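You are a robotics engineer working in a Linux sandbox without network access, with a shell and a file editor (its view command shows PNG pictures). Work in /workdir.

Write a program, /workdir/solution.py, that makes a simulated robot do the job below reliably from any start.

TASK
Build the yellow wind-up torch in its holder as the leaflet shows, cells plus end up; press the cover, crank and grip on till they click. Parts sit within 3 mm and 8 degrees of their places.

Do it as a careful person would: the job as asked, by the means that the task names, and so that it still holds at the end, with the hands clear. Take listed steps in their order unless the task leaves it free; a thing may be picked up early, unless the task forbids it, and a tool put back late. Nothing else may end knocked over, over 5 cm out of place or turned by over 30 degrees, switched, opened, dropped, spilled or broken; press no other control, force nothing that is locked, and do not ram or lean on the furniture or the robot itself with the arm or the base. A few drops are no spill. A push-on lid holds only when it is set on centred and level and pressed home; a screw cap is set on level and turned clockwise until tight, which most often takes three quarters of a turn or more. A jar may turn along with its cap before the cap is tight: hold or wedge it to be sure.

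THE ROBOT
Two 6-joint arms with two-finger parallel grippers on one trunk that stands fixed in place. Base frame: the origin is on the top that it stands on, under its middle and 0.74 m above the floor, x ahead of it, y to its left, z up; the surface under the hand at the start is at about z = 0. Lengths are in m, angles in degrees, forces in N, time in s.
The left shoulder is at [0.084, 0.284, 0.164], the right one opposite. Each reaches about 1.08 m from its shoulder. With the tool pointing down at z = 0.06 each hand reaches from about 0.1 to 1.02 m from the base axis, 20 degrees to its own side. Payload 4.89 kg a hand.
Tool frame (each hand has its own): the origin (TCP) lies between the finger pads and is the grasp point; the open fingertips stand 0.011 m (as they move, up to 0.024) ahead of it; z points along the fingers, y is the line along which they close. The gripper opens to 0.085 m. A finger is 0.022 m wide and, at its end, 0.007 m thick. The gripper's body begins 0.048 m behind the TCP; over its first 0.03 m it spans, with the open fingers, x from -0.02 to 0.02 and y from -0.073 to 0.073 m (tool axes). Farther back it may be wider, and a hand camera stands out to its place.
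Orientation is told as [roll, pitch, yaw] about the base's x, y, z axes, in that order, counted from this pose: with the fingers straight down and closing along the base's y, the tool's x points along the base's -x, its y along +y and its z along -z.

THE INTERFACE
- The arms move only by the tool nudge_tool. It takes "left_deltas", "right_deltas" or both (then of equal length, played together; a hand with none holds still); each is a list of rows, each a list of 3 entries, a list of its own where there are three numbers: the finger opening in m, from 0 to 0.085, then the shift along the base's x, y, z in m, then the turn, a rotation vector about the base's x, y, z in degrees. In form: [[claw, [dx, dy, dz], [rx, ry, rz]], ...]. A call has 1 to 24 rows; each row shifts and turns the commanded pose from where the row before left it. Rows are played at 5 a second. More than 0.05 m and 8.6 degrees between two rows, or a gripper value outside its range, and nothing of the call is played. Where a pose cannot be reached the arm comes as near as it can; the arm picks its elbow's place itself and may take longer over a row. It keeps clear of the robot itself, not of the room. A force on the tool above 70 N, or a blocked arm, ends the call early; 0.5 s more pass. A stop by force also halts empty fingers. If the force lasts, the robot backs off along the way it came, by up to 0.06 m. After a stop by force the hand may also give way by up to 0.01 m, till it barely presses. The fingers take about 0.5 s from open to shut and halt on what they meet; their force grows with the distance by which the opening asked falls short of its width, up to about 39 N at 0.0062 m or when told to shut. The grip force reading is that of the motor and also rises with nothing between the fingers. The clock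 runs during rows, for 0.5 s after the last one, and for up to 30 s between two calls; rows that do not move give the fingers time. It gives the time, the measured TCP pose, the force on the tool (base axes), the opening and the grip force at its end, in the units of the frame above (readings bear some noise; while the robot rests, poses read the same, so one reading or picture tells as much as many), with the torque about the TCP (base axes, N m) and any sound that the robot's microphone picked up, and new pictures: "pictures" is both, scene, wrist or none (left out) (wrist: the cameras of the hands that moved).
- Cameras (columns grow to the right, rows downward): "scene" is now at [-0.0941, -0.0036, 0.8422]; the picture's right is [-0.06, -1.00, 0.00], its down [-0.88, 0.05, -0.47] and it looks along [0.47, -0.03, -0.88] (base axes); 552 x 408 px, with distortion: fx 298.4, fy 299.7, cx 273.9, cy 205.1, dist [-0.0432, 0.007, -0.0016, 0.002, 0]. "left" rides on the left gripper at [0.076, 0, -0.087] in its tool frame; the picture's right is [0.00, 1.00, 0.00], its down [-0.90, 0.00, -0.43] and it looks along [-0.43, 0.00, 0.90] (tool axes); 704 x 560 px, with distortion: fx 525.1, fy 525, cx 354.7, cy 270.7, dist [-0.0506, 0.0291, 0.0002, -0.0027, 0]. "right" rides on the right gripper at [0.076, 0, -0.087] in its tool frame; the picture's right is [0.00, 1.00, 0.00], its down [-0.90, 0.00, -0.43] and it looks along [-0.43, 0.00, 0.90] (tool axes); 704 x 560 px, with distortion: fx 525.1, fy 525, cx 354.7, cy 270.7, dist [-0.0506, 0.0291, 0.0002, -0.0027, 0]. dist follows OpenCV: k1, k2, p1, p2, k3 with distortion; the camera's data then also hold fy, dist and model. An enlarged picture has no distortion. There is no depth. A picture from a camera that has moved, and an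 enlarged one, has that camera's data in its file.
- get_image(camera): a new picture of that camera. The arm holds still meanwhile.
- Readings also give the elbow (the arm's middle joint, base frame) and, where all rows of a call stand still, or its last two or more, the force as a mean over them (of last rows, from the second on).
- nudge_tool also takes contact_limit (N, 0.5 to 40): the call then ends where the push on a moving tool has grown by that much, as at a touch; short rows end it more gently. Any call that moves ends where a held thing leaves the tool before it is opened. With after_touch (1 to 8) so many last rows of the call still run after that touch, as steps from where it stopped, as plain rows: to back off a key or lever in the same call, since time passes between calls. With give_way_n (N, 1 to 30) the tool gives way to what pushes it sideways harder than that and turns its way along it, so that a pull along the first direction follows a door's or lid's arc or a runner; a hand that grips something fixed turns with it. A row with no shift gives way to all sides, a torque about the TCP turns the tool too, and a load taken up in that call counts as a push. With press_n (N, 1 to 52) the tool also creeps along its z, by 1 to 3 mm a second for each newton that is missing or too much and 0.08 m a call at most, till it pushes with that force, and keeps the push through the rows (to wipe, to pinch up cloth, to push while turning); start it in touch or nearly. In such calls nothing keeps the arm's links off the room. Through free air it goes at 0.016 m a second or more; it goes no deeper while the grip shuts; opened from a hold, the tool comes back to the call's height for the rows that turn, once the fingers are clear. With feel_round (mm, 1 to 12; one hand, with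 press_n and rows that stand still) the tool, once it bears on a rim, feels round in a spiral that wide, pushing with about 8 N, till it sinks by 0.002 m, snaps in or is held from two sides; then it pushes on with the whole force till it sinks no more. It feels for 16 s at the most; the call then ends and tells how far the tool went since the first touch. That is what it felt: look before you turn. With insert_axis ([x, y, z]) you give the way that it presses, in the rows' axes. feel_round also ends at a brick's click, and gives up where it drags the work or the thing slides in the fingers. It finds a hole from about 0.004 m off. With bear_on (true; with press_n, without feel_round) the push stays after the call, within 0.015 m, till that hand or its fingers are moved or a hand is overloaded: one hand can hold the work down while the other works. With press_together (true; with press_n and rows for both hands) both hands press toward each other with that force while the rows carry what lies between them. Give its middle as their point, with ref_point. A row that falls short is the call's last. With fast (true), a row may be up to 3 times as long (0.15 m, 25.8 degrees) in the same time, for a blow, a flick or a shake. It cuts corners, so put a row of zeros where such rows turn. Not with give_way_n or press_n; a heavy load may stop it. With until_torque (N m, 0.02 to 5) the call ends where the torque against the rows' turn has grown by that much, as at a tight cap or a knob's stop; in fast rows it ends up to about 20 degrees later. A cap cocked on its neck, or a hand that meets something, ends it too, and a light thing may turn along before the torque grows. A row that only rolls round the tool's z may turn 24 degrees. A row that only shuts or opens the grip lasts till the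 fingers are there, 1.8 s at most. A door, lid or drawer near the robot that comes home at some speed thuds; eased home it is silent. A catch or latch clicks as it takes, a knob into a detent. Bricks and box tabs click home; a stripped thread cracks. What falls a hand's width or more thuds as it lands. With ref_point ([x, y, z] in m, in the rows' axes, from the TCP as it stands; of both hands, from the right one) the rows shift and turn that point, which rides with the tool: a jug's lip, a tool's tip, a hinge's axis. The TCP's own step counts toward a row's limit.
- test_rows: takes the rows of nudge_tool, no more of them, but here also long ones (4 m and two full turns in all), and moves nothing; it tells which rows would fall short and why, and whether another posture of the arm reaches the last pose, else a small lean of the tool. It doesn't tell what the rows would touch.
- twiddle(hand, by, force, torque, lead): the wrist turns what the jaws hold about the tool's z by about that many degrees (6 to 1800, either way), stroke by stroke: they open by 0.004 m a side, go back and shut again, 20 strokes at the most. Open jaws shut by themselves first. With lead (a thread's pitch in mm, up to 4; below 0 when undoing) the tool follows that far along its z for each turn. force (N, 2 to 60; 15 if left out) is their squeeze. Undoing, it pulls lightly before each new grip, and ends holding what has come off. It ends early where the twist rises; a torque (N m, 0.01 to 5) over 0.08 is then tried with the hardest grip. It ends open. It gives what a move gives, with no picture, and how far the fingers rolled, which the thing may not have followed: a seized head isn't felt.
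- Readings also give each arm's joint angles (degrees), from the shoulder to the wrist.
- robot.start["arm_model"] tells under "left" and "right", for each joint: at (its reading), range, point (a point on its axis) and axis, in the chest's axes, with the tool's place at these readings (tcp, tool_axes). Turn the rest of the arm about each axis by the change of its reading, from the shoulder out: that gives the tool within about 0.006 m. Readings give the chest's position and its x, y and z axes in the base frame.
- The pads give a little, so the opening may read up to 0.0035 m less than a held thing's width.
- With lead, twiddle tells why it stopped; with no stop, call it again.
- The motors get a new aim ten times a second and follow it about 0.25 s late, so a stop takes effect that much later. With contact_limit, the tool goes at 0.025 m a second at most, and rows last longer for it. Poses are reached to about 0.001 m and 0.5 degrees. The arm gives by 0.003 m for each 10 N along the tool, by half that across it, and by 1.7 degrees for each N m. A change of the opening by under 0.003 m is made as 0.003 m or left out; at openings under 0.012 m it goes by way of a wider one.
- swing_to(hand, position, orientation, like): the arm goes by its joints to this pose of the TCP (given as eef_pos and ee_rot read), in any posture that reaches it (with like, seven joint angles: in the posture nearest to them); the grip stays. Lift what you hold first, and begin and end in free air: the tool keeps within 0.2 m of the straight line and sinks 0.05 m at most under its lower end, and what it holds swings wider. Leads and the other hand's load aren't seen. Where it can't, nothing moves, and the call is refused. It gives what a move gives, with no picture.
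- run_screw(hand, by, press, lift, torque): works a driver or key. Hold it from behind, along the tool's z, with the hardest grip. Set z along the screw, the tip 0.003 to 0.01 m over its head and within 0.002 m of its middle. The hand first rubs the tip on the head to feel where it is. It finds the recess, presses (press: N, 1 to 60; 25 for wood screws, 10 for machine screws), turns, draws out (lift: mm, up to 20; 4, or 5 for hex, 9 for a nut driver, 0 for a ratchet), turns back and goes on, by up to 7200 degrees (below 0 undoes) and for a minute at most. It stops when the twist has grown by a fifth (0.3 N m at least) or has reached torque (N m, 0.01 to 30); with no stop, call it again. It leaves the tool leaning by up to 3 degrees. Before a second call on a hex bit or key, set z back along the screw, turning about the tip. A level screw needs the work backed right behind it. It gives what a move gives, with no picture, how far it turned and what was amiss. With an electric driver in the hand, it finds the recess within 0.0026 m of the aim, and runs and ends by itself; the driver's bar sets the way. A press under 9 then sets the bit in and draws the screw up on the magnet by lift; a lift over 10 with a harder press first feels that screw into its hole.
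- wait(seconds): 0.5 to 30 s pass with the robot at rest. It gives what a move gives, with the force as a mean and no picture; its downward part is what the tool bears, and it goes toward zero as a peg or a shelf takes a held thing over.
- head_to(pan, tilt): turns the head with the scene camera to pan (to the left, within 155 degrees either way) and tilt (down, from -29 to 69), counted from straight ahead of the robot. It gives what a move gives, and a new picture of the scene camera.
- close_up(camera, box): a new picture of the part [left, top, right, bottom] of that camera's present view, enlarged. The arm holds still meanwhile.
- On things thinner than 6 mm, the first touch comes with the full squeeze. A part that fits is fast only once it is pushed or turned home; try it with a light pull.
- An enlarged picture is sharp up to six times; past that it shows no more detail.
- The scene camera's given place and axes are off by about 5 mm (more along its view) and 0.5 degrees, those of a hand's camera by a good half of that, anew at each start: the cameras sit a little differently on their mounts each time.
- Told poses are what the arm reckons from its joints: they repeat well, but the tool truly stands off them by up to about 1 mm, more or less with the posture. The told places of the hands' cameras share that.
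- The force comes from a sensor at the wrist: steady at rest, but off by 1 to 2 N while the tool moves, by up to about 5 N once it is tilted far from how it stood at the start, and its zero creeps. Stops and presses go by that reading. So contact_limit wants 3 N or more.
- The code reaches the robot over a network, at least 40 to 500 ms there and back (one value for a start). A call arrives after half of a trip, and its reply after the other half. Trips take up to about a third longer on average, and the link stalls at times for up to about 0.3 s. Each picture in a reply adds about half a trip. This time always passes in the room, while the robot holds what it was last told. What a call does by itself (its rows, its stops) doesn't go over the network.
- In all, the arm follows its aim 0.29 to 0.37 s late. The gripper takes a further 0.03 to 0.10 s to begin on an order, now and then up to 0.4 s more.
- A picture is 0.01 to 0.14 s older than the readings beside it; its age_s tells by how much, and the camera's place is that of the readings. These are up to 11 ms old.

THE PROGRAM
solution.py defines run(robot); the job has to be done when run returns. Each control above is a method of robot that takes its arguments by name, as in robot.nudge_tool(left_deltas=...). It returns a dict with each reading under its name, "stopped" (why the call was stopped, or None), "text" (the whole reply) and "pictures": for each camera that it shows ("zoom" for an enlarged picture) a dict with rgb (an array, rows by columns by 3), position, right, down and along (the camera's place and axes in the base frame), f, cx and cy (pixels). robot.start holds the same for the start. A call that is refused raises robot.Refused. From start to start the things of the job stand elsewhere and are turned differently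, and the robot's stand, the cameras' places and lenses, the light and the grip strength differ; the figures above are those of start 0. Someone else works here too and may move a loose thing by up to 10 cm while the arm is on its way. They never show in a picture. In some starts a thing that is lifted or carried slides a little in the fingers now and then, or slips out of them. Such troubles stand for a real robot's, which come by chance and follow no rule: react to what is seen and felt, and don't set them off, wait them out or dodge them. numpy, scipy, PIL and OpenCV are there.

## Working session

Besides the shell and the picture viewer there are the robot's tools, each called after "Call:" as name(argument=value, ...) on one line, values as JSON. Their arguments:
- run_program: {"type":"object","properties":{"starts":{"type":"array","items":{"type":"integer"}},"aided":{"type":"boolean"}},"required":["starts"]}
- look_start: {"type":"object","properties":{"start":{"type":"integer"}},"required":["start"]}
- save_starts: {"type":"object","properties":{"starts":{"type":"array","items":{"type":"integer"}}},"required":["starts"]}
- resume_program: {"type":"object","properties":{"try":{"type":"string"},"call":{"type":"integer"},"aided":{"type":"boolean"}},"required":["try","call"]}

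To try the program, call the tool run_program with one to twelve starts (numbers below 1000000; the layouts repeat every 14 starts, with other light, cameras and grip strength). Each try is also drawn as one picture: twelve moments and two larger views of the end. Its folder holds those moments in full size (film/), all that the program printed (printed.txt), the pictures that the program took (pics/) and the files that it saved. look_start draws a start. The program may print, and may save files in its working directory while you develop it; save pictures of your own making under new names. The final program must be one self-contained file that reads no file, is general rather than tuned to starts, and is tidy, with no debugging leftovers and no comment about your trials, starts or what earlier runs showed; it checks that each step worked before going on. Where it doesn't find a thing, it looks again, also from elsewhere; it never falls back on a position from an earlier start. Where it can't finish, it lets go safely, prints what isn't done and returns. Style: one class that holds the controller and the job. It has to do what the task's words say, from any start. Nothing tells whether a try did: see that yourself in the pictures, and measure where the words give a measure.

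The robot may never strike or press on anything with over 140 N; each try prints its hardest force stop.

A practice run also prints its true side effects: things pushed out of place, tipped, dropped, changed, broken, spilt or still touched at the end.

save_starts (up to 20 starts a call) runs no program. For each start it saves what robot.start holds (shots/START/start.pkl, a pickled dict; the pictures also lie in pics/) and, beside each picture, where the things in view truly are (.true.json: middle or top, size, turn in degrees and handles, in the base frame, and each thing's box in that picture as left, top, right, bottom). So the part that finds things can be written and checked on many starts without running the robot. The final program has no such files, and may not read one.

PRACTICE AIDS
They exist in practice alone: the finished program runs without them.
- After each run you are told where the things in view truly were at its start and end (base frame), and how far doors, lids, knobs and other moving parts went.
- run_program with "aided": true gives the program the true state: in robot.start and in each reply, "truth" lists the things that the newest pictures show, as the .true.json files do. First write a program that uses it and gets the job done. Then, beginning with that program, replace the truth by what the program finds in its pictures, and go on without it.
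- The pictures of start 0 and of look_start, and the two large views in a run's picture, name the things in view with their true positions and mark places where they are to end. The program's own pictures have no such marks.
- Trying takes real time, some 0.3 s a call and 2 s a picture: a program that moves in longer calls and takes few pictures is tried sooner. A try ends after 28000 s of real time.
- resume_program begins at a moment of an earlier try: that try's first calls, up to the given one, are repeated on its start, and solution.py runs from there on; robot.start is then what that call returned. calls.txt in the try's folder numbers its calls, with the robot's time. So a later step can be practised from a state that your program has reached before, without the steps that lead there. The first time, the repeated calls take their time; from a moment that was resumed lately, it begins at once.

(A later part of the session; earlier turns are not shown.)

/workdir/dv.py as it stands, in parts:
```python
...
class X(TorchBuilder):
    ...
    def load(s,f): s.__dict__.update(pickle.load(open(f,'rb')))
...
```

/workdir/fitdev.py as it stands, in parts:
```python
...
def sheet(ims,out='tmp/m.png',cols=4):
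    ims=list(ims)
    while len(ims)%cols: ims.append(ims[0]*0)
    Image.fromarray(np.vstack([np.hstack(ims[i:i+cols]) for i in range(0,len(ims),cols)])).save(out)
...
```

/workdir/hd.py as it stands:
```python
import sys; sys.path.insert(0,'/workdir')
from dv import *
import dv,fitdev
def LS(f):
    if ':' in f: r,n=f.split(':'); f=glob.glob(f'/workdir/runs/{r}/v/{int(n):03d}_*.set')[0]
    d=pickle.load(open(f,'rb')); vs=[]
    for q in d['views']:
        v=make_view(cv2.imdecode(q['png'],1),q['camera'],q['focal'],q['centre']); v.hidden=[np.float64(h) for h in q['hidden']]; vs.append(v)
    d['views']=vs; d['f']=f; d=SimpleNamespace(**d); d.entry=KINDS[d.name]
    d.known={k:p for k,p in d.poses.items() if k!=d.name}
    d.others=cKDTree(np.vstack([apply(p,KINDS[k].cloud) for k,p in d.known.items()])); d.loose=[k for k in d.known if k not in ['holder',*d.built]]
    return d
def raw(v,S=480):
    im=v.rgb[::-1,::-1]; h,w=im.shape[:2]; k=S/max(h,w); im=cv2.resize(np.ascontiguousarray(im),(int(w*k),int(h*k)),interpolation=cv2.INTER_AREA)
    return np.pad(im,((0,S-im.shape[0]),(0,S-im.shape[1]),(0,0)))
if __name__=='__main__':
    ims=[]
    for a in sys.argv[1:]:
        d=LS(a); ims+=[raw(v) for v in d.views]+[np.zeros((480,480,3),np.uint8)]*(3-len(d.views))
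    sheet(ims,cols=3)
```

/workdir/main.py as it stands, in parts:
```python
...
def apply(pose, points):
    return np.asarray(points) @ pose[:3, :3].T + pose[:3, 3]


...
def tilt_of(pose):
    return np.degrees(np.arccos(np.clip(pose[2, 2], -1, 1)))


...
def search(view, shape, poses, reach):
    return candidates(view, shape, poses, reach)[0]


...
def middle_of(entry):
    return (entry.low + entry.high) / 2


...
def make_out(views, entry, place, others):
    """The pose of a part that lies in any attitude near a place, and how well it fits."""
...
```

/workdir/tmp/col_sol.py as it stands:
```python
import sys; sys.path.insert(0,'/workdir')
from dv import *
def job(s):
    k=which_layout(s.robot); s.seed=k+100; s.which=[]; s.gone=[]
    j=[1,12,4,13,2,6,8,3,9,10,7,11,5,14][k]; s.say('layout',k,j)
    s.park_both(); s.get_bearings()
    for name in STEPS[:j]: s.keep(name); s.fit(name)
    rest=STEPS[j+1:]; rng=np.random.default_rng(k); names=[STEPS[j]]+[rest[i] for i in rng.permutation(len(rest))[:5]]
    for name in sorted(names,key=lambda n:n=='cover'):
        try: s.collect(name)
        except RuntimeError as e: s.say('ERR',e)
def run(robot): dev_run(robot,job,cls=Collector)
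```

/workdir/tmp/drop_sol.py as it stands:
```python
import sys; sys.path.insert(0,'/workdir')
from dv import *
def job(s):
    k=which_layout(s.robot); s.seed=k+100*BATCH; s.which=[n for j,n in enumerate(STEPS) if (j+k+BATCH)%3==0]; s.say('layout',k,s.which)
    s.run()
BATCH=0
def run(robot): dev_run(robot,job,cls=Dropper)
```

Call:
run_program(starts=[56,57,58,59,60,61,62,63,64,65,66,67], aided=true)

```text
start 56: the program ran to its end; ended at 505 s after 360 calls; force stops 0; side effects: none; picture: runs/028_start56/film.png
truly, at the start (base frame, m): bottom case middle [0.267, 0.268, 0.016], turned -87.0 degrees; short cell middle [0.087, 0.081, 0.009], turned -103.0 degrees; short cell middle [0.242, 0.131, 0.009], turned -31.0 degrees; short cell middle [0.208, 0.23, 0.009], turned 35.0 degrees; dynamo middle [0.151, 0.136, 0.01], turned -91.0 degrees; white gear middle [0.198, 0.128, 0.006], turned -83.0 degrees; blue gear middle [0.053, 0.172, 0.006], turned -63.0 degrees; switch board middle [0.004, -0.151, 0.018], turned -74.0 degrees; triple reflector middle [0.198, -0.216, 0.013], turned -111.0 degrees; flat lens middle [0.015, -0.189, 0.018], turned -74.0 degrees; top cover middle [0.267, -0.309, 0.014], turned -87.0 degrees; crank grip middle [0.07, -0.202, 0.008], turned -87.0 degrees; gear carton middle [0.53, 0.44, 0.065], turned -87.0 degrees; leaflet middle [0.427, 0.084, 0.133], turned -88.0 degrees; dynamo carton middle [0.54, -0.41, 0.05], turned -94.0 degrees
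truly, at the end (base frame, m): bottom case middle [0.165, -0.012, 0.024], turned -90.0 degrees; short cell middle [0.087, 0.081, 0.009], turned -103.0 degrees; short cell middle [0.242, 0.131, 0.009], turned -31.0 degrees; short cell middle [0.153, 0.13, 0.007], turned -46.0 degrees; dynamo middle [0.134, 0.224, 0.01], turned -90.0 degrees; white gear middle [0.198, 0.128, 0.006], turned -83.0 degrees; blue gear middle [0.125, 0.064, 0.014], turned -65.0 degrees; red gear middle [0.169, 0.101, 0.017], turned 168.0 degrees; switch board middle [0.004, -0.151, 0.018], turned -74.0 degrees; push button middle [0.088, -0.156, 0.009], turned -130.0 degrees; triple reflector middle [0.193, -0.225, 0.013], turned -80.0 degrees; flat lens middle [0.015, -0.189, 0.018], turned -74.0 degrees; top cover middle [0.211, -0.134, 0.024], turned -95.0 degrees; crank arm middle [0.075, -0.316, 0.008], turned -15.0 degrees; crank grip middle [0.07, -0.202, 0.008], turned -87.0 degrees; slotted rest middle [0.01, -0.17, 0.005], turned -74.0 degrees

start 57: the program ran to its end; ended at 1017 s after 631 calls; force stops 0; side effects: none; picture: runs/028_start57/film.png
truly, at the start (base frame, m): bottom case middle [0.281, 0.231, 0.016], turned -86.0 degrees; short cell middle [0.169, 0.136, 0.009], turned -5.0 degrees; dynamo middle [0.07, 0.092, 0.01], turned -114.0 degrees; white gear middle [0.012, 0.142, 0.006], turned -120.0 degrees; blue gear middle [0.108, 0.167, 0.006], turned -85.0 degrees; switch board middle [0.045, -0.101, 0.018], turned -122.0 degrees; triple reflector middle [0.11, -0.221, 0.013], turned -100.0 degrees; flat lens middle [0.023, -0.135, 0.018], turned -122.0 degrees; top cover middle [0.231, -0.256, 0.014], turned -88.0 degrees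; crank arm middle [0.098, -0.312, 0.008], turned -52.0 degrees; gear carton middle [0.53, 0.44, 0.065], turned -87.0 degrees; leaflet middle [0.428, 0.041, 0.133], turned -90.0 degrees; adapter middle [0.253, 0.566, 0.011], turned 4.0 degrees
truly, at the end (base frame, m): bottom case middle [0.165, -0.012, 0.024], turned -90.0 degrees; short cell middle [0.149, -0.037, 0.02], turned -99.0 degrees; short cell middle [0.165, -0.037, 0.02], turned 96.0 degrees; short cell middle [0.181, -0.037, 0.02], turned 36.0 degrees; dynamo middle [0.156, 0.042, 0.021], turned -15.0 degrees; white gear middle [0.171, 0.03, 0.028], turned -66.0 degrees; blue gear middle [0.159, 0.012, 0.032], turned -131.0 degrees; red gear middle [0.17, -0.009, 0.043], turned -31.0 degrees; switch board middle [0.165, -0.052, 0.025], turned -90.0 degrees; push button middle [0.165, -0.052, 0.042], turned -80.0 degrees; triple reflector middle [0.165, -0.067, 0.024], turned -90.0 degrees; flat lens middle [0.165, -0.079, 0.025], turned -90.0 degrees; top cover middle [0.208, -0.04, 0.034], turned -63.0 degrees; crank arm middle [0.098, -0.312, 0.008], turned -52.0 degrees; crank grip middle [0.292, -0.199, 0.008], turned -95.0 degrees; slotted rest middle [0.034, -0.118, 0.005], turned -122.0 degrees
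truly, parts that move: sample box inner wall turns from 90 (shut) to 0 (open) degrees: 0 at the start, 0 to 0 on the way, 0 at the end; sample box wall top turns from 90 (shut) to 0 (open) degrees: -0 at the start, -0 to -0 on the way, -0 at the end

start 58: the program ran to its end; ended at 675 s after 464 calls; force stops 0; side effects: none; picture: runs/028_start58/film.png
truly, at the start (base frame, m): bottom case middle [0.258, 0.267, 0.016], turned -82.0 degrees; short cell middle [0.277, 0.137, 0.009], turned -55.0 degrees; short cell middle [0.193, 0.216, 0.009], turned -40.0 degrees; short cell middle [0.18, 0.164, 0.009], turned -23.0 degrees; dynamo middle [0.109, 0.158, 0.01], turned -98.0 degrees; white gear middle [0.083, 0.228, 0.006], turned -72.0 degrees; blue gear middle [0.024, 0.133, 0.006], turned -103.0 degrees; switch board middle [0.043, -0.153, 0.018], turned -118.0 degrees; triple reflector middle [0.156, -0.23, 0.013], turned -83.0 degrees; flat lens middle [0.024, -0.188, 0.018], turned -118.0 degrees; top cover middle [0.252, -0.281, 0.014], turned -114.0 degrees; crank grip middle [0.096, -0.229, 0.008], turned -99.0 degrees; leaflet middle [0.44, -0.059, 0.133], turned -95.0 degrees; gear carton middle [0.53, 0.44, 0.065], turned -87.0 degrees; dynamo carton middle [0.54, -0.41, 0.05], turned -94.0 degrees
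truly, at the end (base frame, m): bottom case middle [0.165, -0.012, 0.024], turned -90.0 degrees; short cell middle [0.148, -0.037, 0.02], turned -63.0 degrees; short cell middle [0.181, -0.037, 0.02], turned -10.0 degrees; short cell middle [0.165, -0.037, 0.02], turned 86.0 degrees; dynamo middle [0.14, 0.075, 0.018], turned -35.0 degrees; white gear middle [0.157, 0.045, 0.023], turned -93.0 degrees; blue gear middle [0.024, 0.133, 0.006], turned -103.0 degrees; red gear middle [0.155, 0.112, 0.013], turned -146.0 degrees; switch board middle [0.043, -0.153, 0.018], turned -118.0 degrees; push button middle [0.105, -0.177, 0.009], turned -77.0 degrees; triple reflector middle [0.189, -0.196, 0.007], turned -104.0 degrees; flat lens middle [0.024, -0.188, 0.018], turned -118.0 degrees; top cover middle [0.22, -0.137, 0.021], turned -102.0 degrees; crank arm middle [0.108, -0.228, 0.008], turned 14.0 degrees; crank grip middle [-0.032, -0.254, 0.007], turned -98.0 degrees; leaflet middle [0.44, -0.059, 0.133], turned -95.0 degrees
truly, parts that move: sample box inner wall turns from 90 (shut) to 0 (open) degrees: 0 at the start, 0 to 0 on the way, 0 at the end

start 59: the program ran to its end; ended at 487 s after 246 calls; force stops 0; side effects: none; picture: runs/028_start59/film.png
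truly, at the start (base frame, m): bottom case middle [0.26, 0.19, 0.016], turned -92.0 degrees; dynamo middle [0.122, 0.164, 0.01], turned -79.0 degrees; white gear middle [0.184, 0.193, 0.006], turned -60.0 degrees; blue gear middle [0.024, 0.161, 0.006], turned -100.0 degrees; switch board middle [0.007, -0.143, 0.018], turned -76.0 degrees; triple reflector middle [0.061, -0.088, 0.013], turned -119.0 degrees; flat lens middle [0.017, -0.182, 0.018], turned -76.0 degrees; top cover middle [0.255, -0.257, 0.014], turned -116.0 degrees; crank arm middle [-0.014, -0.247, 0.008], turned -24.0 degrees; gear carton middle [0.53, 0.44, 0.065], turned -87.0 degrees; leaflet middle [0.477, -0.001, 0.133], turned -80.0 degrees; dynamo carton middle [0.54, -0.41, 0.05], turned -94.0 degrees
truly, at the end (base frame, m): bottom case middle [0.165, -0.012, 0.024], turned -90.0 degrees; short cell middle [0.271, 0.001, 0.007], turned 180.0 degrees; short cell middle [0.182, -0.037, 0.02], turned 5.0 degrees; dynamo middle [0.122, 0.164, 0.01], turned -79.0 degrees; white gear middle [0.184, 0.193, 0.006], turned -60.0 degrees; blue gear middle [0.024, 0.161, 0.006], turned -100.0 degrees; red gear middle [0.145, 0.297, 0.013], turned -106.0 degrees; switch board middle [0.007, -0.143, 0.018], turned -76.0 degrees; push button middle [0.251, -0.071, 0.009], turned -86.0 degrees; triple reflector middle [0.061, -0.088, 0.013], turned -119.0 degrees; flat lens middle [0.017, -0.182, 0.018], turned -76.0 degrees; top cover middle [0.255, -0.257, 0.014], turned -116.0 degrees; crank arm middle [-0.014, -0.247, 0.008], turned -24.0 degrees; leaflet middle [0.477, -0.001, 0.133], turned -80.0 degrees; slotted rest middle [0.012, -0.162, 0.005], turned -76.0 degrees
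truly, parts that move: sample box inner wall turns from 90 (shut) to 0 (open) degrees: 0 at the start, 0 to 0 on the way, 0 at the end
FAILED RuntimeError('no arm can get at the cell 2') ['cell 1']

start 60: the program ran to its end; ended at 668 s after 472 calls; force stops 0; side effects: none; picture: runs/028_start60/film.png
truly, at the start (base frame, m): bottom case middle [0.031, -0.145, 0.016], turned 110.0 degrees; dynamo middle [0.265, -0.029, 0.01], turned 98.0 degrees; white gear middle [0.187, -0.256, 0.006], turned 68.0 degrees; blue gear middle [0.312, -0.001, 0.006], turned 83.0 degrees; red gear middle [0.314, -0.246, 0.013], turned 76.0 degrees; triple reflector middle [0.233, 0.241, 0.013], turned 71.0 degrees; flat lens middle [0.296, 0.176, 0.018], turned 104.0 degrees; top cover middle [0.043, 0.186, 0.014], turned 84.0 degrees; crank arm middle [0.3, 0.234, 0.008], turned 135.0 degrees; slotted rest middle [0.301, 0.157, 0.005], turned 104.0 degrees
truly, at the end (base frame, m): bottom case middle [0.135, 0.012, 0.024], turned 90.0 degrees; short cell middle [0.145, -0.167, 0.007], turned -176.0 degrees; short cell middle [0.149, -0.019, 0.02], turned -168.0 degrees; short cell middle [0.118, 0.037, 0.02], turned 143.0 degrees; dynamo middle [0.251, -0.054, 0.009], turned -54.0 degrees; white gear middle [0.195, -0.162, 0.006], turned 75.0 degrees; blue gear middle [0.312, -0.001, 0.006], turned 83.0 degrees; red gear middle [0.314, -0.246, 0.013], turned 76.0 degrees; push button middle [0.21, 0.094, 0.009], turned 68.0 degrees; triple reflector middle [0.192, 0.117, 0.013], turned 81.0 degrees; top cover middle [0.043, 0.186, 0.014], turned 84.0 degrees; crank arm middle [0.329, -0.107, 0.008], turned 100.0 degrees; crank grip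 middle [0.114, 0.213, 0.008], turned 108.0 degrees; slotted rest middle [0.301, 0.157, 0.005], turned 104.0 degrees
truly, parts that move: sample box inner wall turns from 90 (shut) to 0 (open) degrees: 0 at the start, 0 to 0 on the way, 0 at the end

start 61: the program ran to its end; ended at 669 s after 440 calls; force stops 0; side effects: none; picture: runs/028_start61/film.png
truly, at the start (base frame, m): bottom case middle [0.26, 0.199, 0.016], turned -99.0 degrees; dynamo middle [0.024, 0.078, 0.01], turned -107.0 degrees; white gear middle [0.072, 0.139, 0.006], turned -65.0 degrees; blue gear middle [0.172, 0.203, 0.006], turned -95.0 degrees; red gear middle [0.015, 0.242, 0.013], turned -58.0 degrees; switch board middle [0.03, -0.084, 0.018], turned -98.0 degrees; triple reflector middle [0.037, -0.191, 0.013], turned -77.0 degrees; flat lens middle [0.025, -0.124, 0.018], turned -98.0 degrees; top cover middle [0.283, -0.169, 0.014], turned -91.0 degrees; crank arm middle [0.17, -0.206, 0.008], turned -22.0 degrees; leaflet middle [0.443, -0.054, 0.133], turned -87.0 degrees; gear carton middle [0.53, 0.44, 0.065], turned -87.0 degrees; dynamo carton middle [0.54, -0.41, 0.05], turned -94.0 degrees
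truly, at the end (base frame, m): bottom case middle [0.165, -0.013, 0.024], turned -90.0 degrees; dynamo middle [0.157, 0.042, 0.021], turned -67.0 degrees; white gear middle [0.171, 0.029, 0.028], turned -35.0 degrees; blue gear middle [0.166, 0.13, 0.006], turned -84.0 degrees; red gear middle [0.015, 0.242, 0.013], turned -58.0 degrees; switch board middle [0.068, -0.088, 0.006], turned 150.0 degrees; push button middle [0.223, -0.153, 0.009], turned -105.0 degrees; triple reflector middle [0.16, -0.161, 0.007], turned -32.0 degrees; flat lens middle [0.025, -0.124, 0.018], turned -98.0 degrees; top cover middle [0.283, -0.169, 0.014], turned -91.0 degrees; crank arm middle [0.17, -0.206, 0.008], turned -22.0 degrees; slotted rest middle [0.028, -0.104, 0.005], turned -98.0 degrees; leaflet middle [0.443, -0.054, 0.133], turned -87.0 degrees
truly, parts that move: sample box inner wall turns from 90 (shut) to 0 (open) degrees: 0 at the start, 0 to 0 on the way, 0 at the end; sample box wall top turns from 90 (shut) to 0 (open) degrees: -0 at the start, -0 to -0 on the way, -0 at the end
FAILED KeyError('board') ['white gear']

start 62: the program ran to its end; ended at 583 s after 426 calls; force stops 0; side effects: none; picture: runs/028_start62/film.png
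truly, at the start (base frame, m): bottom case middle [0.273, 0.268, 0.016], turned -99.0 degrees; dynamo middle [0.254, 0.139, 0.01], turned -56.0 degrees; white gear middle [0.023, 0.111, 0.006], turned -52.0 degrees; blue gear middle [0.098, 0.135, 0.006], turned -101.0 degrees; red gear middle [0.087, 0.275, 0.013], turned -73.0 degrees; switch board middle [-0.014, -0.147, 0.018], turned -91.0 degrees; triple reflector middle [0.193, -0.217, 0.013], turned -104.0 degrees; flat lens middle [-0.014, -0.187, 0.018], turned -91.0 degrees; top cover middle [0.276, -0.2, 0.014], turned -94.0 degrees; leaflet middle [0.464, -0.052, 0.133], turned -98.0 degrees; gear carton middle [0.53, 0.44, 0.065], turned -87.0 degrees; dynamo carton middle [0.54, -0.41, 0.05], turned -94.0 degrees
truly, at the end (base frame, m): bottom case middle [0.165, -0.013, 0.024], turned -90.0 degrees; short cell middle [0.165, -0.037, 0.02], turned 75.0 degrees; short cell middle [0.181, -0.037, 0.02], turned 32.0 degrees; dynamo middle [0.157, 0.042, 0.021], turned 25.0 degrees; white gear middle [0.171, 0.029, 0.028], turned 47.0 degrees; blue gear middle [0.159, 0.012, 0.032], turned -151.0 degrees; red gear middle [0.169, -0.009, 0.043], turned -63.0 degrees; switch board middle [0.104, -0.066, 0.007], turned 152.0 degrees; triple reflector middle [0.175, -0.153, 0.007], turned -103.0 degrees; flat lens middle [-0.014, -0.187, 0.018], turned -91.0 degrees; top cover middle [0.276, -0.2, 0.014], turned -94.0 degrees; slotted rest middle [-0.014, -0.167, 0.005], turned -91.0 degrees; leaflet middle [0.464, -0.052, 0.133], turned -98.0 degrees
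truly, parts that move: sample box inner wall turns from 90 (shut) to 0 (open) degrees: 0 at the start, 0 to 0 on the way, 0 at the end; sample box wall top turns from 90 (shut) to 0 (open) degrees: -0 at the start, -0 to -0 on the way, -0 at the end; sample box right front ear turns from 90 (shut) to 0 (open) degrees: -0 at the start, -0 to -0 on the way, -0 at the end; sample box front wall turns from 90 (shut) to 0 (open) degrees: -0 at the start, -0 to -0 on the way, -0 at the end; sample box left front ear turns from 90 (shut) to 0 (open) degrees: -0 at the start, -0 to -0 on the way, -0 at the end
FAILED KeyError('board') ['red gear']

start 63: the program ran to its end; ended at 753 s after 483 calls; force stops 0; side effects: none; picture: runs/028_start63/film.png
truly, at the start (base frame, m): bottom case middle [0.028, -0.251, 0.016], turned 78.0 degrees; short cell middle [-0.033, -0.088, 0.009], turned 117.0 degrees; short cell middle [0.212, -0.107, 0.009], turned 125.0 degrees; dynamo middle [0.24, -0.035, 0.01], turned 78.0 degrees; white gear middle [0.169, -0.23, 0.006], turned 120.0 degrees; blue gear middle [0.301, -0.083, 0.006], turned 120.0 degrees; red gear middle [0.258, -0.264, 0.013], turned 109.0 degrees; switch board middle [0.254, 0.055, 0.018], turned 55.0 degrees; triple reflector middle [0.186, 0.199, 0.013], turned 90.0 degrees; flat lens middle [0.277, 0.088, 0.018], turned 55.0 degrees; top cover middle [0.034, 0.147, 0.014], turned 70.0 degrees; crank arm middle [0.137, 0.25, 0.008], turned 172.0 degrees; crank grip middle [0.219, 0.258, 0.008], turned 107.0 degrees
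truly, at the end (base frame, m): bottom case middle [0.135, 0.013, 0.024], turned 90.0 degrees; short cell middle [0.249, -0.077, 0.007], turned 65.0 degrees; short cell middle [0.119, 0.037, 0.02], turned 64.0 degrees; dynamo middle [0.201, -0.038, 0.01], turned 115.0 degrees; white gear middle [0.151, -0.148, 0.006], turned 139.0 degrees; blue gear middle [0.301, -0.083, 0.006], turned 120.0 degrees; red gear middle [0.258, -0.264, 0.013], turned 109.0 degrees; switch board middle [0.142, 0.041, 0.028], turned 120.0 degrees; push button middle [0.144, 0.189, 0.009], turned 78.0 degrees; triple reflector middle [0.186, 0.199, 0.013], turned 90.0 degrees; flat lens middle [0.188, 0.072, 0.011], turned -1.0 degrees; top cover middle [0.034, 0.147, 0.014], turned 70.0 degrees; crank arm middle [0.137, 0.25, 0.008], turned 172.0 degrees; crank grip middle [0.13, 0.277, 0.007], turned 4.0 degrees; slotted rest middle [0.265, 0.07, 0.005], turned 54.0 degrees; leaflet middle [-0.173, 0.051, 0.133], turned 86.0 degrees

start 64: the program ran to its end; ended at 719 s after 531 calls; force stops 0; side effects: none; picture: runs/028_start64/film.png
truly, at the start (base frame, m): bottom case middle [0.293, 0.26, 0.016], turned -123.0 degrees; dynamo middle [0.233, 0.145, 0.01], turned -102.0 degrees; white gear middle [-0.004, 0.203, 0.006], turned -101.0 degrees; blue gear middle [0.116, 0.146, 0.006], turned -59.0 degrees; switch board middle [0.007, -0.094, 0.018], turned -109.0 degrees; triple reflector middle [0.261, -0.089, 0.013], turned -82.0 degrees; flat lens middle [-0.006, -0.132, 0.018], turned -109.0 degrees; top cover middle [0.302, -0.205, 0.014], turned -70.0 degrees; crank arm middle [0.116, -0.308, 0.008], turned 1.0 degrees; leaflet middle [0.483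, -0.071, 0.133], turned -91.0 degrees; gear carton middle [0.53, 0.44, 0.065], turned -87.0 degrees; dynamo carton middle [0.54, -0.41, 0.05], turned -94.0 degrees
truly, at the end (base frame, m): bottom case middle [0.165, -0.013, 0.024], turned -90.0 degrees; short cell middle [0.148, -0.038, 0.02], turned -93.0 degrees; short cell middle [0.165, -0.037, 0.02], turned -110.0 degrees; short cell middle [0.181, -0.037, 0.02], turned 44.0 degrees; dynamo middle [0.157, 0.042, 0.021], turned -22.0 degrees; white gear middle [0.171, 0.029, 0.028], turned -31.0 degrees; blue gear middle [0.16, 0.012, 0.032], turned -79.0 degrees; red gear middle [0.169, -0.009, 0.043], turned -17.0 degrees; switch board middle [0.165, -0.05, 0.025], turned -90.0 degrees; push button middle [0.196, -0.126, 0.005], turned 13.0 degrees; triple reflector middle [0.167, -0.063, 0.029], turned -89.0 degrees; flat lens middle [0.122, -0.144, 0.003], turned 74.0 degrees; top cover middle [0.302, -0.205, 0.014], turned -70.0 degrees; crank arm middle [0.102, -0.163, 0.008], turned -22.0 degrees; crank grip middle [0.108, -0.21, 0.008], turned -93.0 degrees; slotted rest middle [0.0, -0.113, 0.005], turned -109.0 degrees
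truly, parts that move: sample box inner wall turns from 90 (shut) to 0 (open) degrees: 0 at the start, 0 to 0 on the way, 0 at the end; sample box wall top turns from 90 (shut) to 0 (open) degrees: -0 at the start, -0 to -0 on the way, -0 at the end; sample box right front ear turns from 90 (shut) to 0 (open) degrees: -0 at the start, -0 to -0 on the way, -0 at the end; sample box front wall turns from 90 (shut) to 0 (open) degrees: -0 at the start, -0 to -0 on the way, -0 at the end
FAILED KeyError('crank') ['board']

start 65: the program ran to its end; ended at 946 s after 627 calls; force stops 0; side effects: none; picture: runs/028_start65/film.png
truly, at the start (base frame, m): bottom case middle [0.299, 0.208, 0.016], turned -93.0 degrees; dynamo middle [0.241, 0.1, 0.01], turned -50.0 degrees; white gear middle [0.226, 0.221, 0.006], turned -95.0 degrees; blue gear middle [0.049, 0.077, 0.006], turned -69.0 degrees; red gear middle [0.02, 0.245, 0.013], turned -93.0 degrees; switch board middle [0.013, -0.11, 0.018], turned -88.0 degrees; triple reflector middle [0.174, -0.167, 0.013], turned -91.0 degrees; flat lens middle [0.014, -0.15, 0.018], turned -88.0 degrees; top cover middle [0.24, -0.285, 0.014], turned -85.0 degrees; crank arm middle [0.103, -0.192, 0.008], turned 6.0 degrees; gear carton middle [0.53, 0.44, 0.065], turned -87.0 degrees; leaflet middle [0.474, 0.011, 0.133], turned -97.0 degrees; dynamo carton middle [0.54, -0.41, 0.05], turned -94.0 degrees
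truly, at the end (base frame, m): bottom case middle [0.165, -0.013, 0.024], turned -90.0 degrees; short cell middle [0.148, -0.037, 0.02], turned -64.0 degrees; short cell middle [0.165, -0.037, 0.02], turned 59.0 degrees; short cell middle [0.181, -0.037, 0.02], turned 21.0 degrees; dynamo middle [0.157, 0.041, 0.021], turned 30.0 degrees; white gear middle [0.171, 0.029, 0.028], turned -6.0 degrees; blue gear middle [0.159, 0.011, 0.032], turned -39.0 degrees; red gear middle [0.169, -0.01, 0.043], turned -24.0 degrees; switch board middle [0.164, -0.052, 0.025], turned -90.0 degrees; push button middle [0.164, -0.052, 0.042], turned 32.0 degrees; triple reflector middle [0.195, -0.168, 0.013], turned -59.0 degrees; flat lens middle [0.112, -0.147, 0.003], turned -172.0 degrees; top cover middle [0.208, -0.074, 0.026], turned -102.0 degrees; crank arm middle [0.09, -0.062, 0.007], turned -32.0 degrees; crank grip middle [0.064, -0.236, 0.008], turned -113.0 degrees; slotted rest middle [0.013, -0.13, 0.005], turned -88.0 degrees
truly, parts that move: sample box inner wall turns from 90 (shut) to 0 (open) degrees: 0 at the start, 0 to 0 on the way, 0 at the end; sample box wall top turns from 90 (shut) to 0 (open) degrees: -0 at the start, -0 to -0 on the way, -0 at the end

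start 66: the program ran to its end; ended at 1258 s after 807 calls; force stops 0; side effects: none; picture: runs/028_start66/film.png
truly, at the start (base frame, m): bottom case middle [0.308, 0.109, 0.016], turned -55.0 degrees; short cell middle [0.096, 0.164, 0.009], turned 3.0 degrees; dynamo middle [0.047, 0.086, 0.01], turned -73.0 degrees; white gear middle [0.151, 0.258, 0.006], turned -89.0 degrees; blue gear middle [0.143, 0.155, 0.006], turned -74.0 degrees; red gear middle [-0.015, 0.16, 0.013], turned -74.0 degrees; switch board middle [0.044, -0.175, 0.018], turned -122.0 degrees; triple reflector middle [0.152, -0.26, 0.013], turned -94.0 degrees; flat lens middle [0.023, -0.209, 0.018], turned -122.0 degrees; top cover middle [0.291, -0.179, 0.014], turned -89.0 degrees; crank arm middle [-0.002, -0.268, 0.008], turned -17.0 degrees; leaflet middle [0.509, 0.019, 0.133], turned -92.0 degrees; gear carton middle [0.53, 0.44, 0.065], turned -87.0 degrees; dynamo carton middle [0.54, -0.41, 0.05], turned -94.0 degrees
truly, at the end (base frame, m): bottom case middle [0.165, -0.013, 0.024], turned -90.0 degrees; short cell middle [0.181, -0.037, 0.02], turned -14.0 degrees; short cell middle [0.148, -0.037, 0.02], turned -84.0 degrees; short cell middle [0.165, -0.037, 0.02], turned 113.0 degrees; dynamo middle [0.157, 0.042, 0.021], turned -156.0 degrees; white gear middle [0.171, 0.029, 0.028], turned -29.0 degrees; blue gear middle [0.159, 0.012, 0.032], turned -82.0 degrees; red gear middle [0.16, 0.001, 0.049], turned -75.0 degrees; switch board middle [0.044, -0.175, 0.018], turned -122.0 degrees; push button middle [0.094, -0.084, 0.005], turned -84.0 degrees; triple reflector middle [0.159, -0.173, 0.007], turned -121.0 degrees; flat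 lens middle [0.084, -0.152, 0.014], turned -109.0 degrees; top cover middle [0.238, -0.065, 0.028], turned -93.0 degrees; crank arm middle [-0.002, -0.268, 0.008], turned -17.0 degrees; crank grip middle [0.198, -0.282, 0.008], turned -65.0 degrees; slotted rest middle [0.034, -0.192, 0.005], turned -122.0 degrees
truly, parts that move: sample box inner wall turns from 90 (shut) to 0 (open) degrees: 0 at the start, 0 to 0 on the way, 0 at the end; sample box wall top turns from 90 (shut) to 0 (open) degrees: -0 at the start, -0 to -0 on the way, -0 at the end

start 67: the program ran to its end; ended at 805 s after 542 calls; force stops 0; side effects: none; picture: runs/028_start67/film.png
truly, at the start (base frame, m): bottom case middle [0.277, 0.244, 0.016], turned -76.0 degrees; short cell middle [0.219, 0.118, 0.009], turned -106.0 degrees; short cell middle [0.183, 0.164, 0.009], turned -67.0 degrees; dynamo middle [0.121, 0.139, 0.01], turned -100.0 degrees; white gear middle [0.05, 0.244, 0.006], turned -95.0 degrees; blue gear middle [0.061, 0.139, 0.006], turned -96.0 degrees; red gear middle [-0.002, 0.231, 0.013], turned -91.0 degrees; switch board middle [0.026, -0.108, 0.018], turned -96.0 degrees; triple reflector middle [0.154, -0.22, 0.013], turned -115.0 degrees; flat lens middle [0.022, -0.148, 0.018], turned -96.0 degrees; top cover middle [0.298, -0.195, 0.014], turned -91.0 degrees; crank grip middle [0.162, -0.323, 0.008], turned -91.0 degrees; gear carton middle [0.53, 0.44, 0.065], turned -87.0 degrees; leaflet middle [0.447, -0.002, 0.133], turned -92.0 degrees; dynamo carton middle [0.54, -0.41, 0.05], turned -94.0 degrees
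truly, at the end (base frame, m): bottom case middle [0.165, -0.013, 0.024], turned -90.0 degrees; dynamo middle [0.157, 0.042, 0.021], turned -58.0 degrees; white gear middle [0.171, 0.029, 0.028], turned -14.0 degrees; blue gear middle [0.16, 0.011, 0.032], turned -135.0 degrees; red gear middle [0.169, -0.01, 0.043], turned -41.0 degrees; triple reflector middle [0.217, -0.22, 0.007], turned -138.0 degrees; flat lens middle [0.165, -0.079, 0.025], turned -90.0 degrees; top cover middle [0.086, -0.162, 0.016], turned 176.0 degrees; crank arm middle [0.093, -0.316, 0.008], turned -17.0 degrees; crank grip middle [0.162, -0.323, 0.008], turned -91.0 degrees; slotted rest middle [0.024, -0.128, 0.005], turned -96.0 degrees; leaflet middle [0.447, -0.002, 0.133], turned -92.0 degrees
truly, parts that move: sample box inner wall turns from 90 (shut) to 0 (open) degrees: 0 at the start, 0 to 0 on the way, 0 at the end
```

```bash
cd /workdir; for r in runs/028_*; do echo "--- $r"; grep -E "LOST|NOT SEC|take failed|MISSING \['|found|put down|ERR|travel f.*(stopped|short)" $r/log.txt | cut -c1-110; done; python - <<'E'
import glob,pickle,sys
sys.path.insert(0,'/workdir')
for f in sorted(glob.glob('runs/028*/v/*wide*.set')):
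    d=pickle.load(open(f,'rb')); t=d['truth']
    m=t and t['me']
    print(f[5:16],f.split('/')[-1][:3],d['name'],len(d['views']),(d['spot']*1000).round()[:2],m and ([round(x*1000) for x in m['centre']],m['tilt']))
E
```

```text
--- runs/028_start56
--- runs/028_start57
506 take failed [-0.3 -0.2 0.3 y-0.2 t0.2] [ 0.4 -0.1  0.4]
604 found red gear [29.8 262.5 0.0 y0.0 t0.0] guided None
--- runs/028_start58
--- runs/028_start59
217 take failed [-0.4 0.4 -0.2 y-0.0 t0.1] [-0.2  0.2  0.1]
266 found cell 2 [317.9 143.0 -0.4 y51.9 t3.6] guided None
300 LOST cell 2 0.0 [320.1 145.0 50.4 y51.9 t3.7]
302 take failed [-0.4 -0.3 50.6 y-0.1 t0.3] [ 0.2 -0.9 -1.1]
372 found cell 2 [354.2 66.1 16.8 y-154.6 t179.7] guided None
410 put down cell 2 [270.0 8.4 8.2 y-15.3 t94.3] [270.6 20.5 24.4 y90.0 t58.0] 33.25
486 found cell 2 [185.2 38.9 3.8 y0.5 t58.1] guided None
--- runs/028_start60
93 put down case [268.5 -161.5 0.0 y60.0 t0.0] [258.8 -178.0 23.9 y60.0 t0.2] 0.31
--- runs/028_start61
250 found cell 3 [233.2 149.4 -1.1 y0.0 t0.0] guided None
--- runs/028_start62
--- runs/028_start63
--- runs/028_start64
--- runs/028_start65
--- runs/028_start66
320 take failed [0.9 0.4 -0.2 y0.2 t0.1] [-0.7  0.3  0.4]
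383 found dynamo [83.6 44.3 -0.4 y0.0 t0.0] guided None
419 take failed [-0.3 -0.3 -0.1 y-0.2 t0.2] [0.9 0.4 0.1]
459 travel fell short [-0.95 -3.68  2.67] [-0.06 -0.23 -0.21]
640 found dynamo [84.4 44.0 -0.4 y0.0 t0.0] guided None
672 take failed [0.3 0.1 0.2 y0.1 t0.2] [ 0.1  0.1 -0.4]
728 found dynamo [84.3 44.4 -0.3 y0.0 t0.0] guided None
--- runs/028_start67
028_start56 015 cell 1 3 [192.  68.] ([163, 120, 7], 90)
028_start56 020 button 3 [  52. -154.] ([88, -156, 9], 0)
028_start56 029 blue gear 3 [146.  32.] ([125, 64, 14], 0)
028_start56 033 red gear 3 [166.  37.] ([169, 101, 17], 19)
028_start56 037 cover 3 [ 195. -100.] ([211, -134, 24], 26)
028_start57 056 red gear 3 [107. 285.] None
028_start57 060 red gear 3 [ 30. 263.] None
028_start57 096 cover 3 [185. -21.] ([208, -40, 34], 23)
028_start58 033 dynamo 3 [153.  51.] ([140, 75, 18], 0)
028_start58 037 red gear 3 [159.  73.] ([155, 112, 13], 0)
028_start58 041 white gear 3 [171.  30.] ([158, 45, 23], 15)
028_start58 050 reflector 3 [165. -79.] ([189, -196, 7], 90)
028_start58 054 grip 3 [  93. -301.] ([-32, -254, 7], 90)
028_start58 058 cover 3 [ 194. -102.] ([220, -137, 21], 11)
028_start59 021 cell 2 3 [317.  54.] None
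028_start59 027 cell 2 3 [320. 145.] None
028_start59 036 cell 2 3 [270.  -0.] None
028_start60 032 cell 2 3 [163. -69.] ([167, -166, 7], 90)
028_start60 036 dynamo 3 [144. -42.] ([251, -54, 9], 130)
028_start60 040 cell 3 3 [136.  14.] ([149, -19, 20], 0)
028_start60 044 reflector 3 [148.  88.] ([192, 117, 13], 0)
028_start60 048 white gear 3 [ 149. -109.] ([195, -162, 6], 0)
028_start60 052 crank 3 [ 323. -133.] ([329, -107, 8], 0)
028_start61 027 cell 3 3 [152. 144.] None
028_start61 055 blue gear 3 [166.  95.] ([166, 130, 6], 0)
028_start61 059 board 3 [112. -69.] ([68, -88, 6], 97)
028_start61 063 reflector 3 [164. -67.] ([160, -161, 7], 90)
028_start62 062 board 3 [136. -70.] ([104, -66, 7], 103)
028_start62 066 reflector 3 [167. -78.] ([175, -153, 7], 90)
028_start63 027 cell 3 3 [157.  -4.] ([249, -77, 7], 90)
028_start63 036 board 3 [136.  52.] ([142, 41, 28], 67)
028_start63 040 lens 3 [137.  78.] ([188, 72, 11], 85)
028_start63 044 grip 3 [121. 253.] ([130, 277, 7], 90)
028_start63 048 dynamo 3 [168. -40.] ([201, -38, 10], 0)
028_start63 052 white gear 3 [ 147. -119.] ([151, -148, 6], 0)
028_start64 068 button 3 [177. -72.] ([196, -126, 5], 90)
028_start64 072 crank 3 [161. -59.] ([102, -163, 8], 0)
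028_start64 076 lens 3 [  64. -116.] ([122, -144, 3], 90)
028_start64 080 reflector 3 [166. -67.] ([167, -63, 29], 26)
028_start65 075 lens 3 [144. -89.] ([112, -147, 3], 90)
028_start65 079 grip 3 [  92. -212.] ([64, -236, 8], 0)
028_start65 083 reflector 3 [ 169. -112.] ([194, -146, 13], 0)
028_start65 087 crank 3 [169. -24.] ([90, -62, 7], 90)
028_start65 091 cover 3 [182. -26.] ([208, -74, 26], 30)
028_start66 038 dynamo 3 [47. 86.] None
028_start66 044 dynamo 2 [84. 45.] None
028_start66 054 dynamo 3 [84. 44.] None
028_start66 062 dynamo 3 [85. 44.] None
028_start66 087 red gear 3 [190. -19.] ([160, 1, 49], 26)
028_start66 091 reflector 3 [ 159. -147.] ([159, -173, 7], 90)
028_start66 095 button 3 [  60. -122.] ([94, -84, 5], 90)
028_start66 099 lens 3 [ 112. -127.] ([84, -152, 14], 0)
028_start66 103 grip 3 [ 164. -280.] ([198, -282, 8], 0)
028_start66 107 cover 3 [186. -41.] ([238, -65, 28], 90)
028_start67 083 reflector 3 [165. -66.] ([217, -220, 7], 90)
028_start67 087 cover 3 [  73. -167.] ([86, -162, 16], 3)
```

```bash
cd /workdir && cat > tmp/h3.py <<'E'
import sys; sys.path.insert(0,'/workdir')
from hd import *
ims=[]
for a in sys.argv[1:]:
    d=LS('028_start'+a); ims+=[raw(v,330)[:264] for v in d.views]+[np.zeros((264,330,3),np.uint8)]*(3-len(d.views))
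sheet(ims,cols=6)
E
python tmp/h3.py 58:55 63:45 64:69 66:96 58:51 61:64 64:77 63:41 61:60 62:63 60:37 65:88
```

```text
(no output)
```

View /workdir/tmp/m.png

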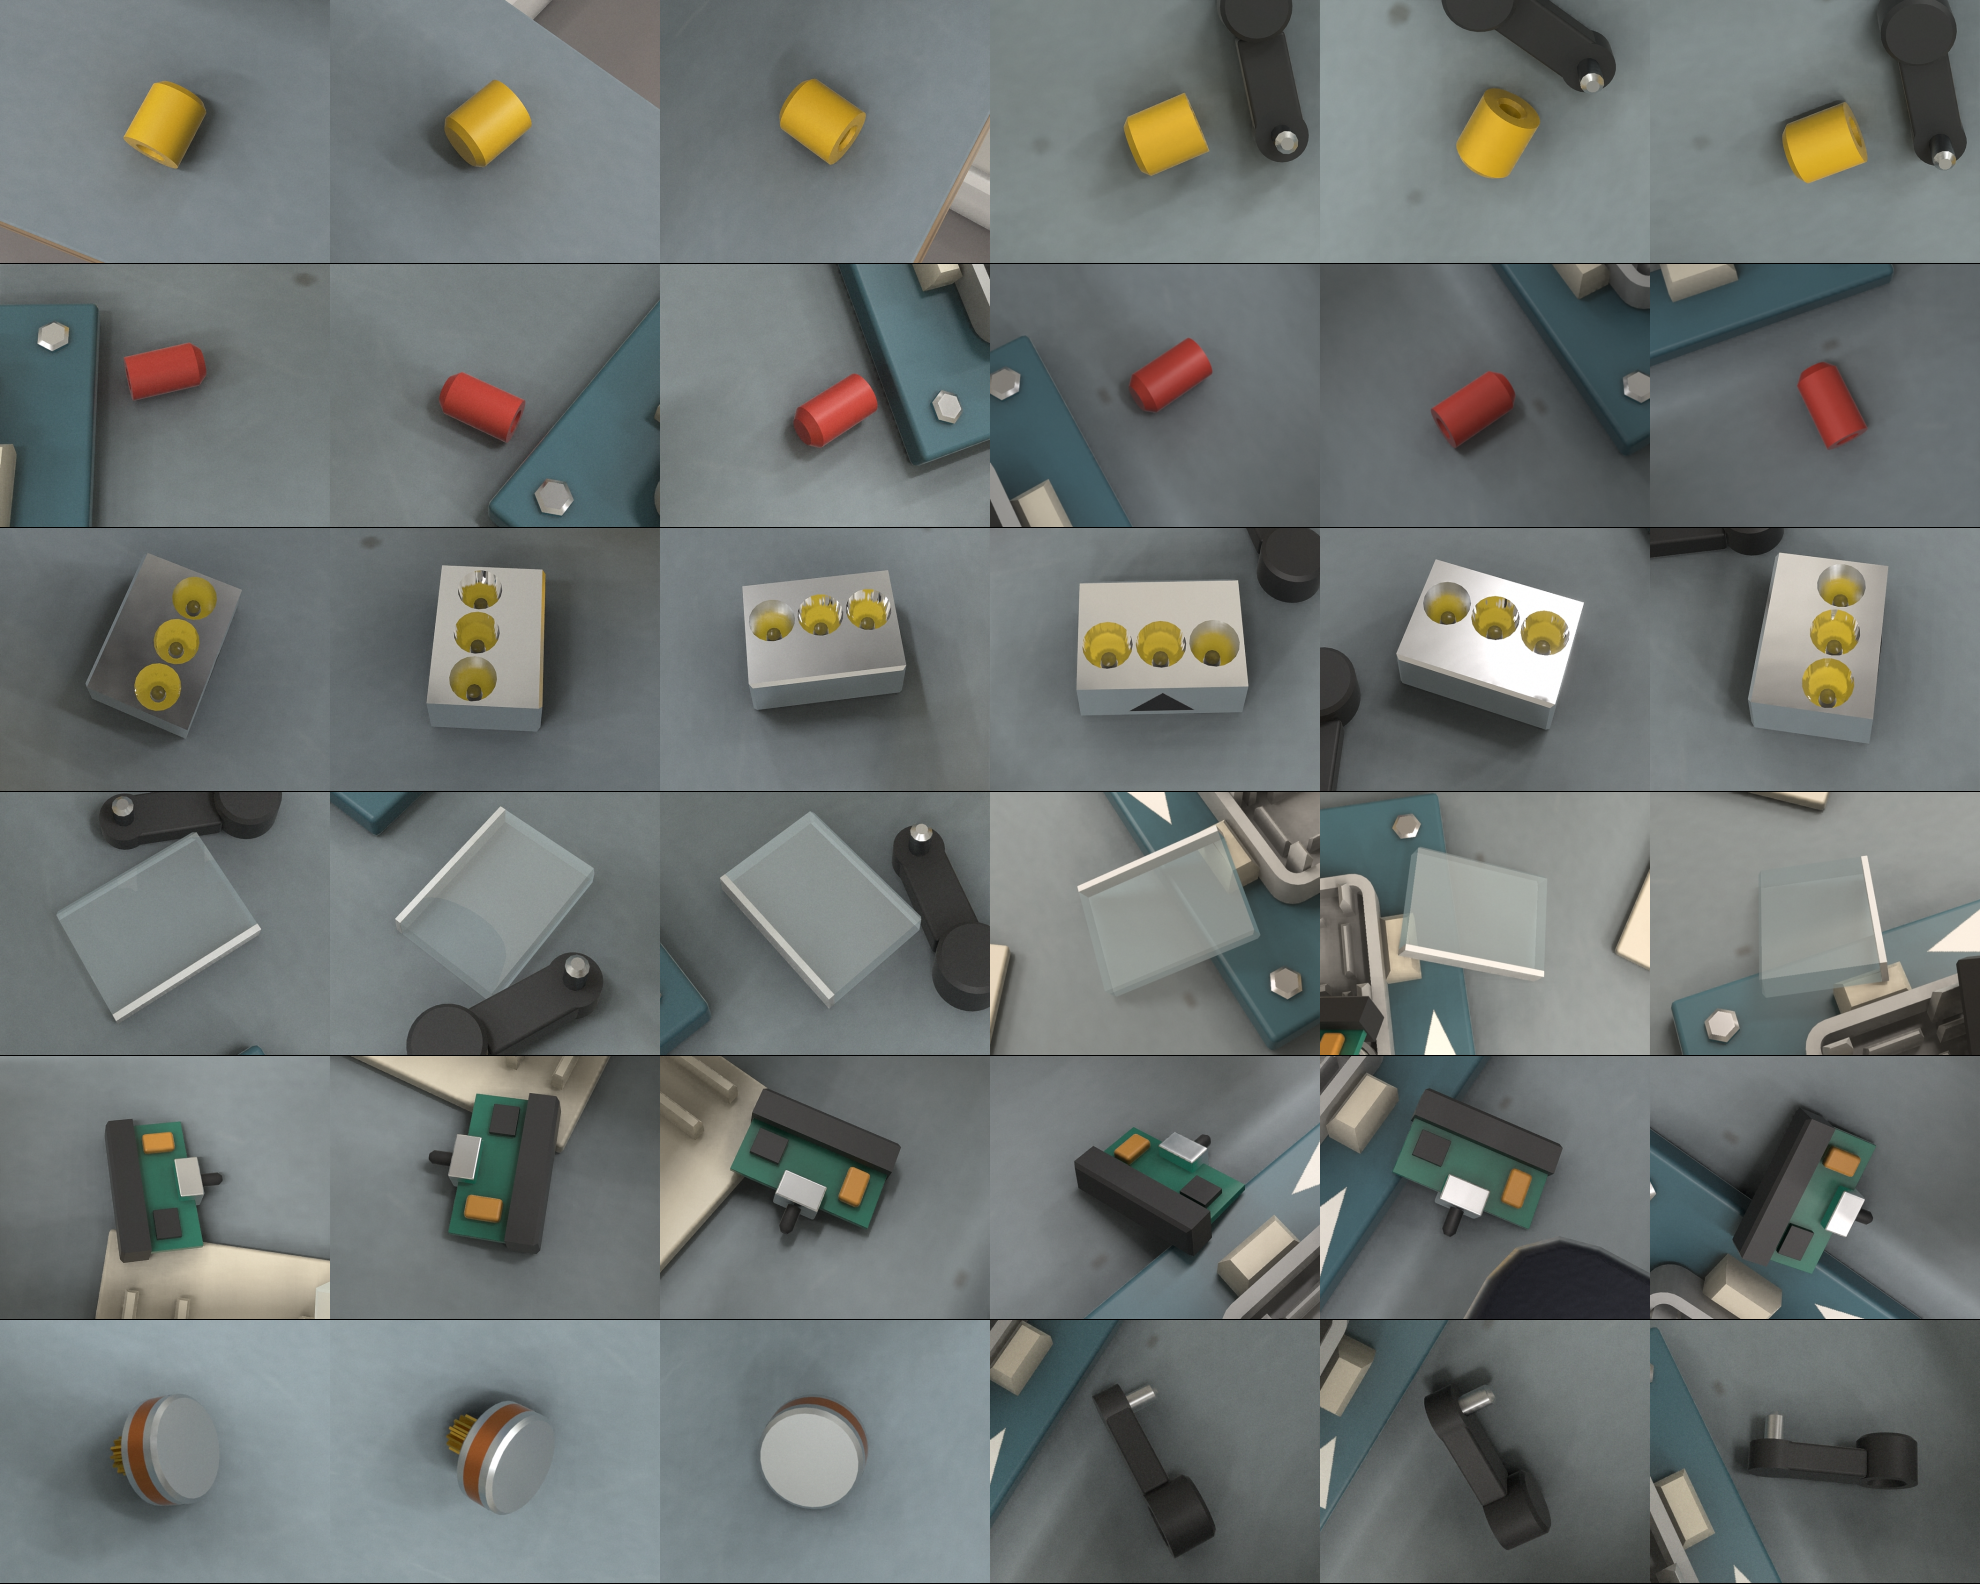

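```bash
cd /workdir && cat > tmp/h4.py <<'E'
import sys; sys.path.insert(0,'/workdir')
from hd import *
def cases(kind):
    out=[]
    for f in sorted(glob.glob(f'runs/028*/v/*_{kind}_*.set')):
        t=pickle.load(open(f,'rb'))['truth']
        if t and t['me']: out.append(f)
    return out
def tag(f): return f[14:16]+':'+f.split('/')[-1][:3]
if __name__=='__main__':
  part=int(sys.argv[1]); pat=sys.argv[2] if len(sys.argv)>2 else ''
  for f in [f for f in cases('close') if re.search(pat,f)][part::2]:
    d=LS(f); t=time.time(); fitdev.DEBUG=[1]; me=d.truth['me']
    pose,score=make_out(d.views,d.entry,d.spot,d.others)
    e=np.linalg.norm(apply(pose,middle_of(d.entry))-me['centre'])*1000; ok=e<2.5 and abs(tilt_of(pose)-me['tilt'])<5
    alt=[s for p,s in fitdev.DEBUG[-1] if p[:3,2]@pose[:3,2]<.9]
    print(tag(f),d.name,'OK ' if ok else 'BAD','e%.1f t%.0f/%d s%.2f alt%.2f %.0fs'%(e,tilt_of(pose),me['tilt'],score,max(alt+[0]),time.time()-t),flush=True)
    if ok: pickle.dump(pose,open(f+'.pose','wb'))
E
export OMP_NUM_THREADS=1; python tmp/h4.py 0 > tmp/o1.txt 2>&1 & python tmp/h4.py 1 > tmp/o2.txt 2>&1; wait; sort -k2,2 tmp/o1.txt tmp/o2.txt
```

```text
56:030 blue gear BAD e1.7 t7/0 s0.29 alt0.29 3s
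61:056 blue gear OK  e2.5 t2/0 s0.33 alt0.18 3s
61:060 board OK  e1.3 t97/97 s0.72 alt0.00 4s
62:063 board BAD e6.2 t90/103 s0.24 alt0.13 4s
63:037 board OK  e1.4 t68/67 s0.48 alt0.00 5s
56:021 button BAD e2.2 t180/0 s0.88 alt0.85 2s
64:069 button OK  e0.7 t91/90 s0.73 alt0.51 3s
66:096 button OK  e0.8 t89/90 s0.81 alt0.66 3s
56:016 cell 1 OK  e0.2 t90/90 s0.67 alt0.50 3s
60:033 cell 2 OK  e0.2 t90/90 s0.64 alt0.28 2s
60:041 cell 3 OK  e0.9 t1/0 s0.56 alt0.00 3s
63:028 cell 3 OK  e0.5 t89/90 s0.70 alt0.12 3s
56:038 cover OK  e0.2 t27/26 s0.64 alt0.58 5s
57:097 cover OK  e0.9 t23/23 s0.71 alt0.59 8s
58:059 cover OK  e0.7 t10/11 s0.75 alt0.00 5s
65:092 cover OK  e1.0 t31/30 s0.69 alt0.52 8s
66:108 cover OK  e1.3 t89/90 s0.66 alt0.52 6s
67:088 cover OK  e1.7 t3/3 s0.81 alt0.31 4s
60:053 crank OK  e0.5 t0/0 s0.77 alt0.28 4s
64:073 crank OK  e1.0 t0/0 s0.62 alt0.16 5s
65:088 crank OK  e0.6 t90/90 s0.62 alt0.23 5s
58:034 dynamo OK  e0.6 t1/0 s0.62 alt0.41 3s
60:037 dynamo OK  e0.8 t130/130 s0.46 alt0.23 3s
63:049 dynamo OK  e1.0 t2/0 s0.56 alt0.28 3s
58:055 grip OK  e0.7 t90/90 s0.78 alt0.64 1s
63:045 grip OK  e0.5 t90/90 s0.80 alt0.66 1s
65:080 grip BAD e1.6 t180/0 s0.89 alt0.81 1s
66:104 grip BAD e2.0 t180/0 s0.97 alt0.92 1s
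63:041 lens OK  e1.2 t86/85 s0.58 alt0.39 4s
64:077 lens OK  e0.2 t87/90 s0.51 alt0.50 4s
65:076 lens OK  e1.0 t87/90 s0.71 alt0.41 4s
66:100 lens OK  e0.9 t0/0 s0.74 alt0.00 3s
56:034 red gear OK  e0.9 t19/19 s0.71 alt0.21 3s
58:038 red gear OK  e0.9 t0/0 s0.69 alt0.31 3s
66:088 red gear OK  e0.5 t25/26 s0.48 alt0.41 4s
58:051 reflector OK  e0.6 t89/90 s0.74 alt0.71 4s
60:045 reflector OK  e1.4 t1/0 s0.75 alt0.63 4s
61:064 reflector OK  e0.8 t89/90 s0.77 alt0.73 5s
62:067 reflector OK  e0.7 t90/90 s0.74 alt0.70 5s
64:081 reflector OK  e0.6 t25/26 s0.58 alt0.51 6s
65:084 reflector OK  e0.9 t0/0 s0.77 alt0.65 5s
66:092 reflector OK  e0.7 t90/90 s0.71 alt0.66 5s
67:084 reflector OK  e0.8 t89/90 s0.86 alt0.73 3s
58:042 white gear OK  e1.0 t15/15 s0.69 alt0.38 3s
60:049 white gear OK  e0.7 t1/0 s0.61 alt0.21 2s
63:053 white gear OK  e0.6 t0/0 s0.62 alt0.28 2s
```

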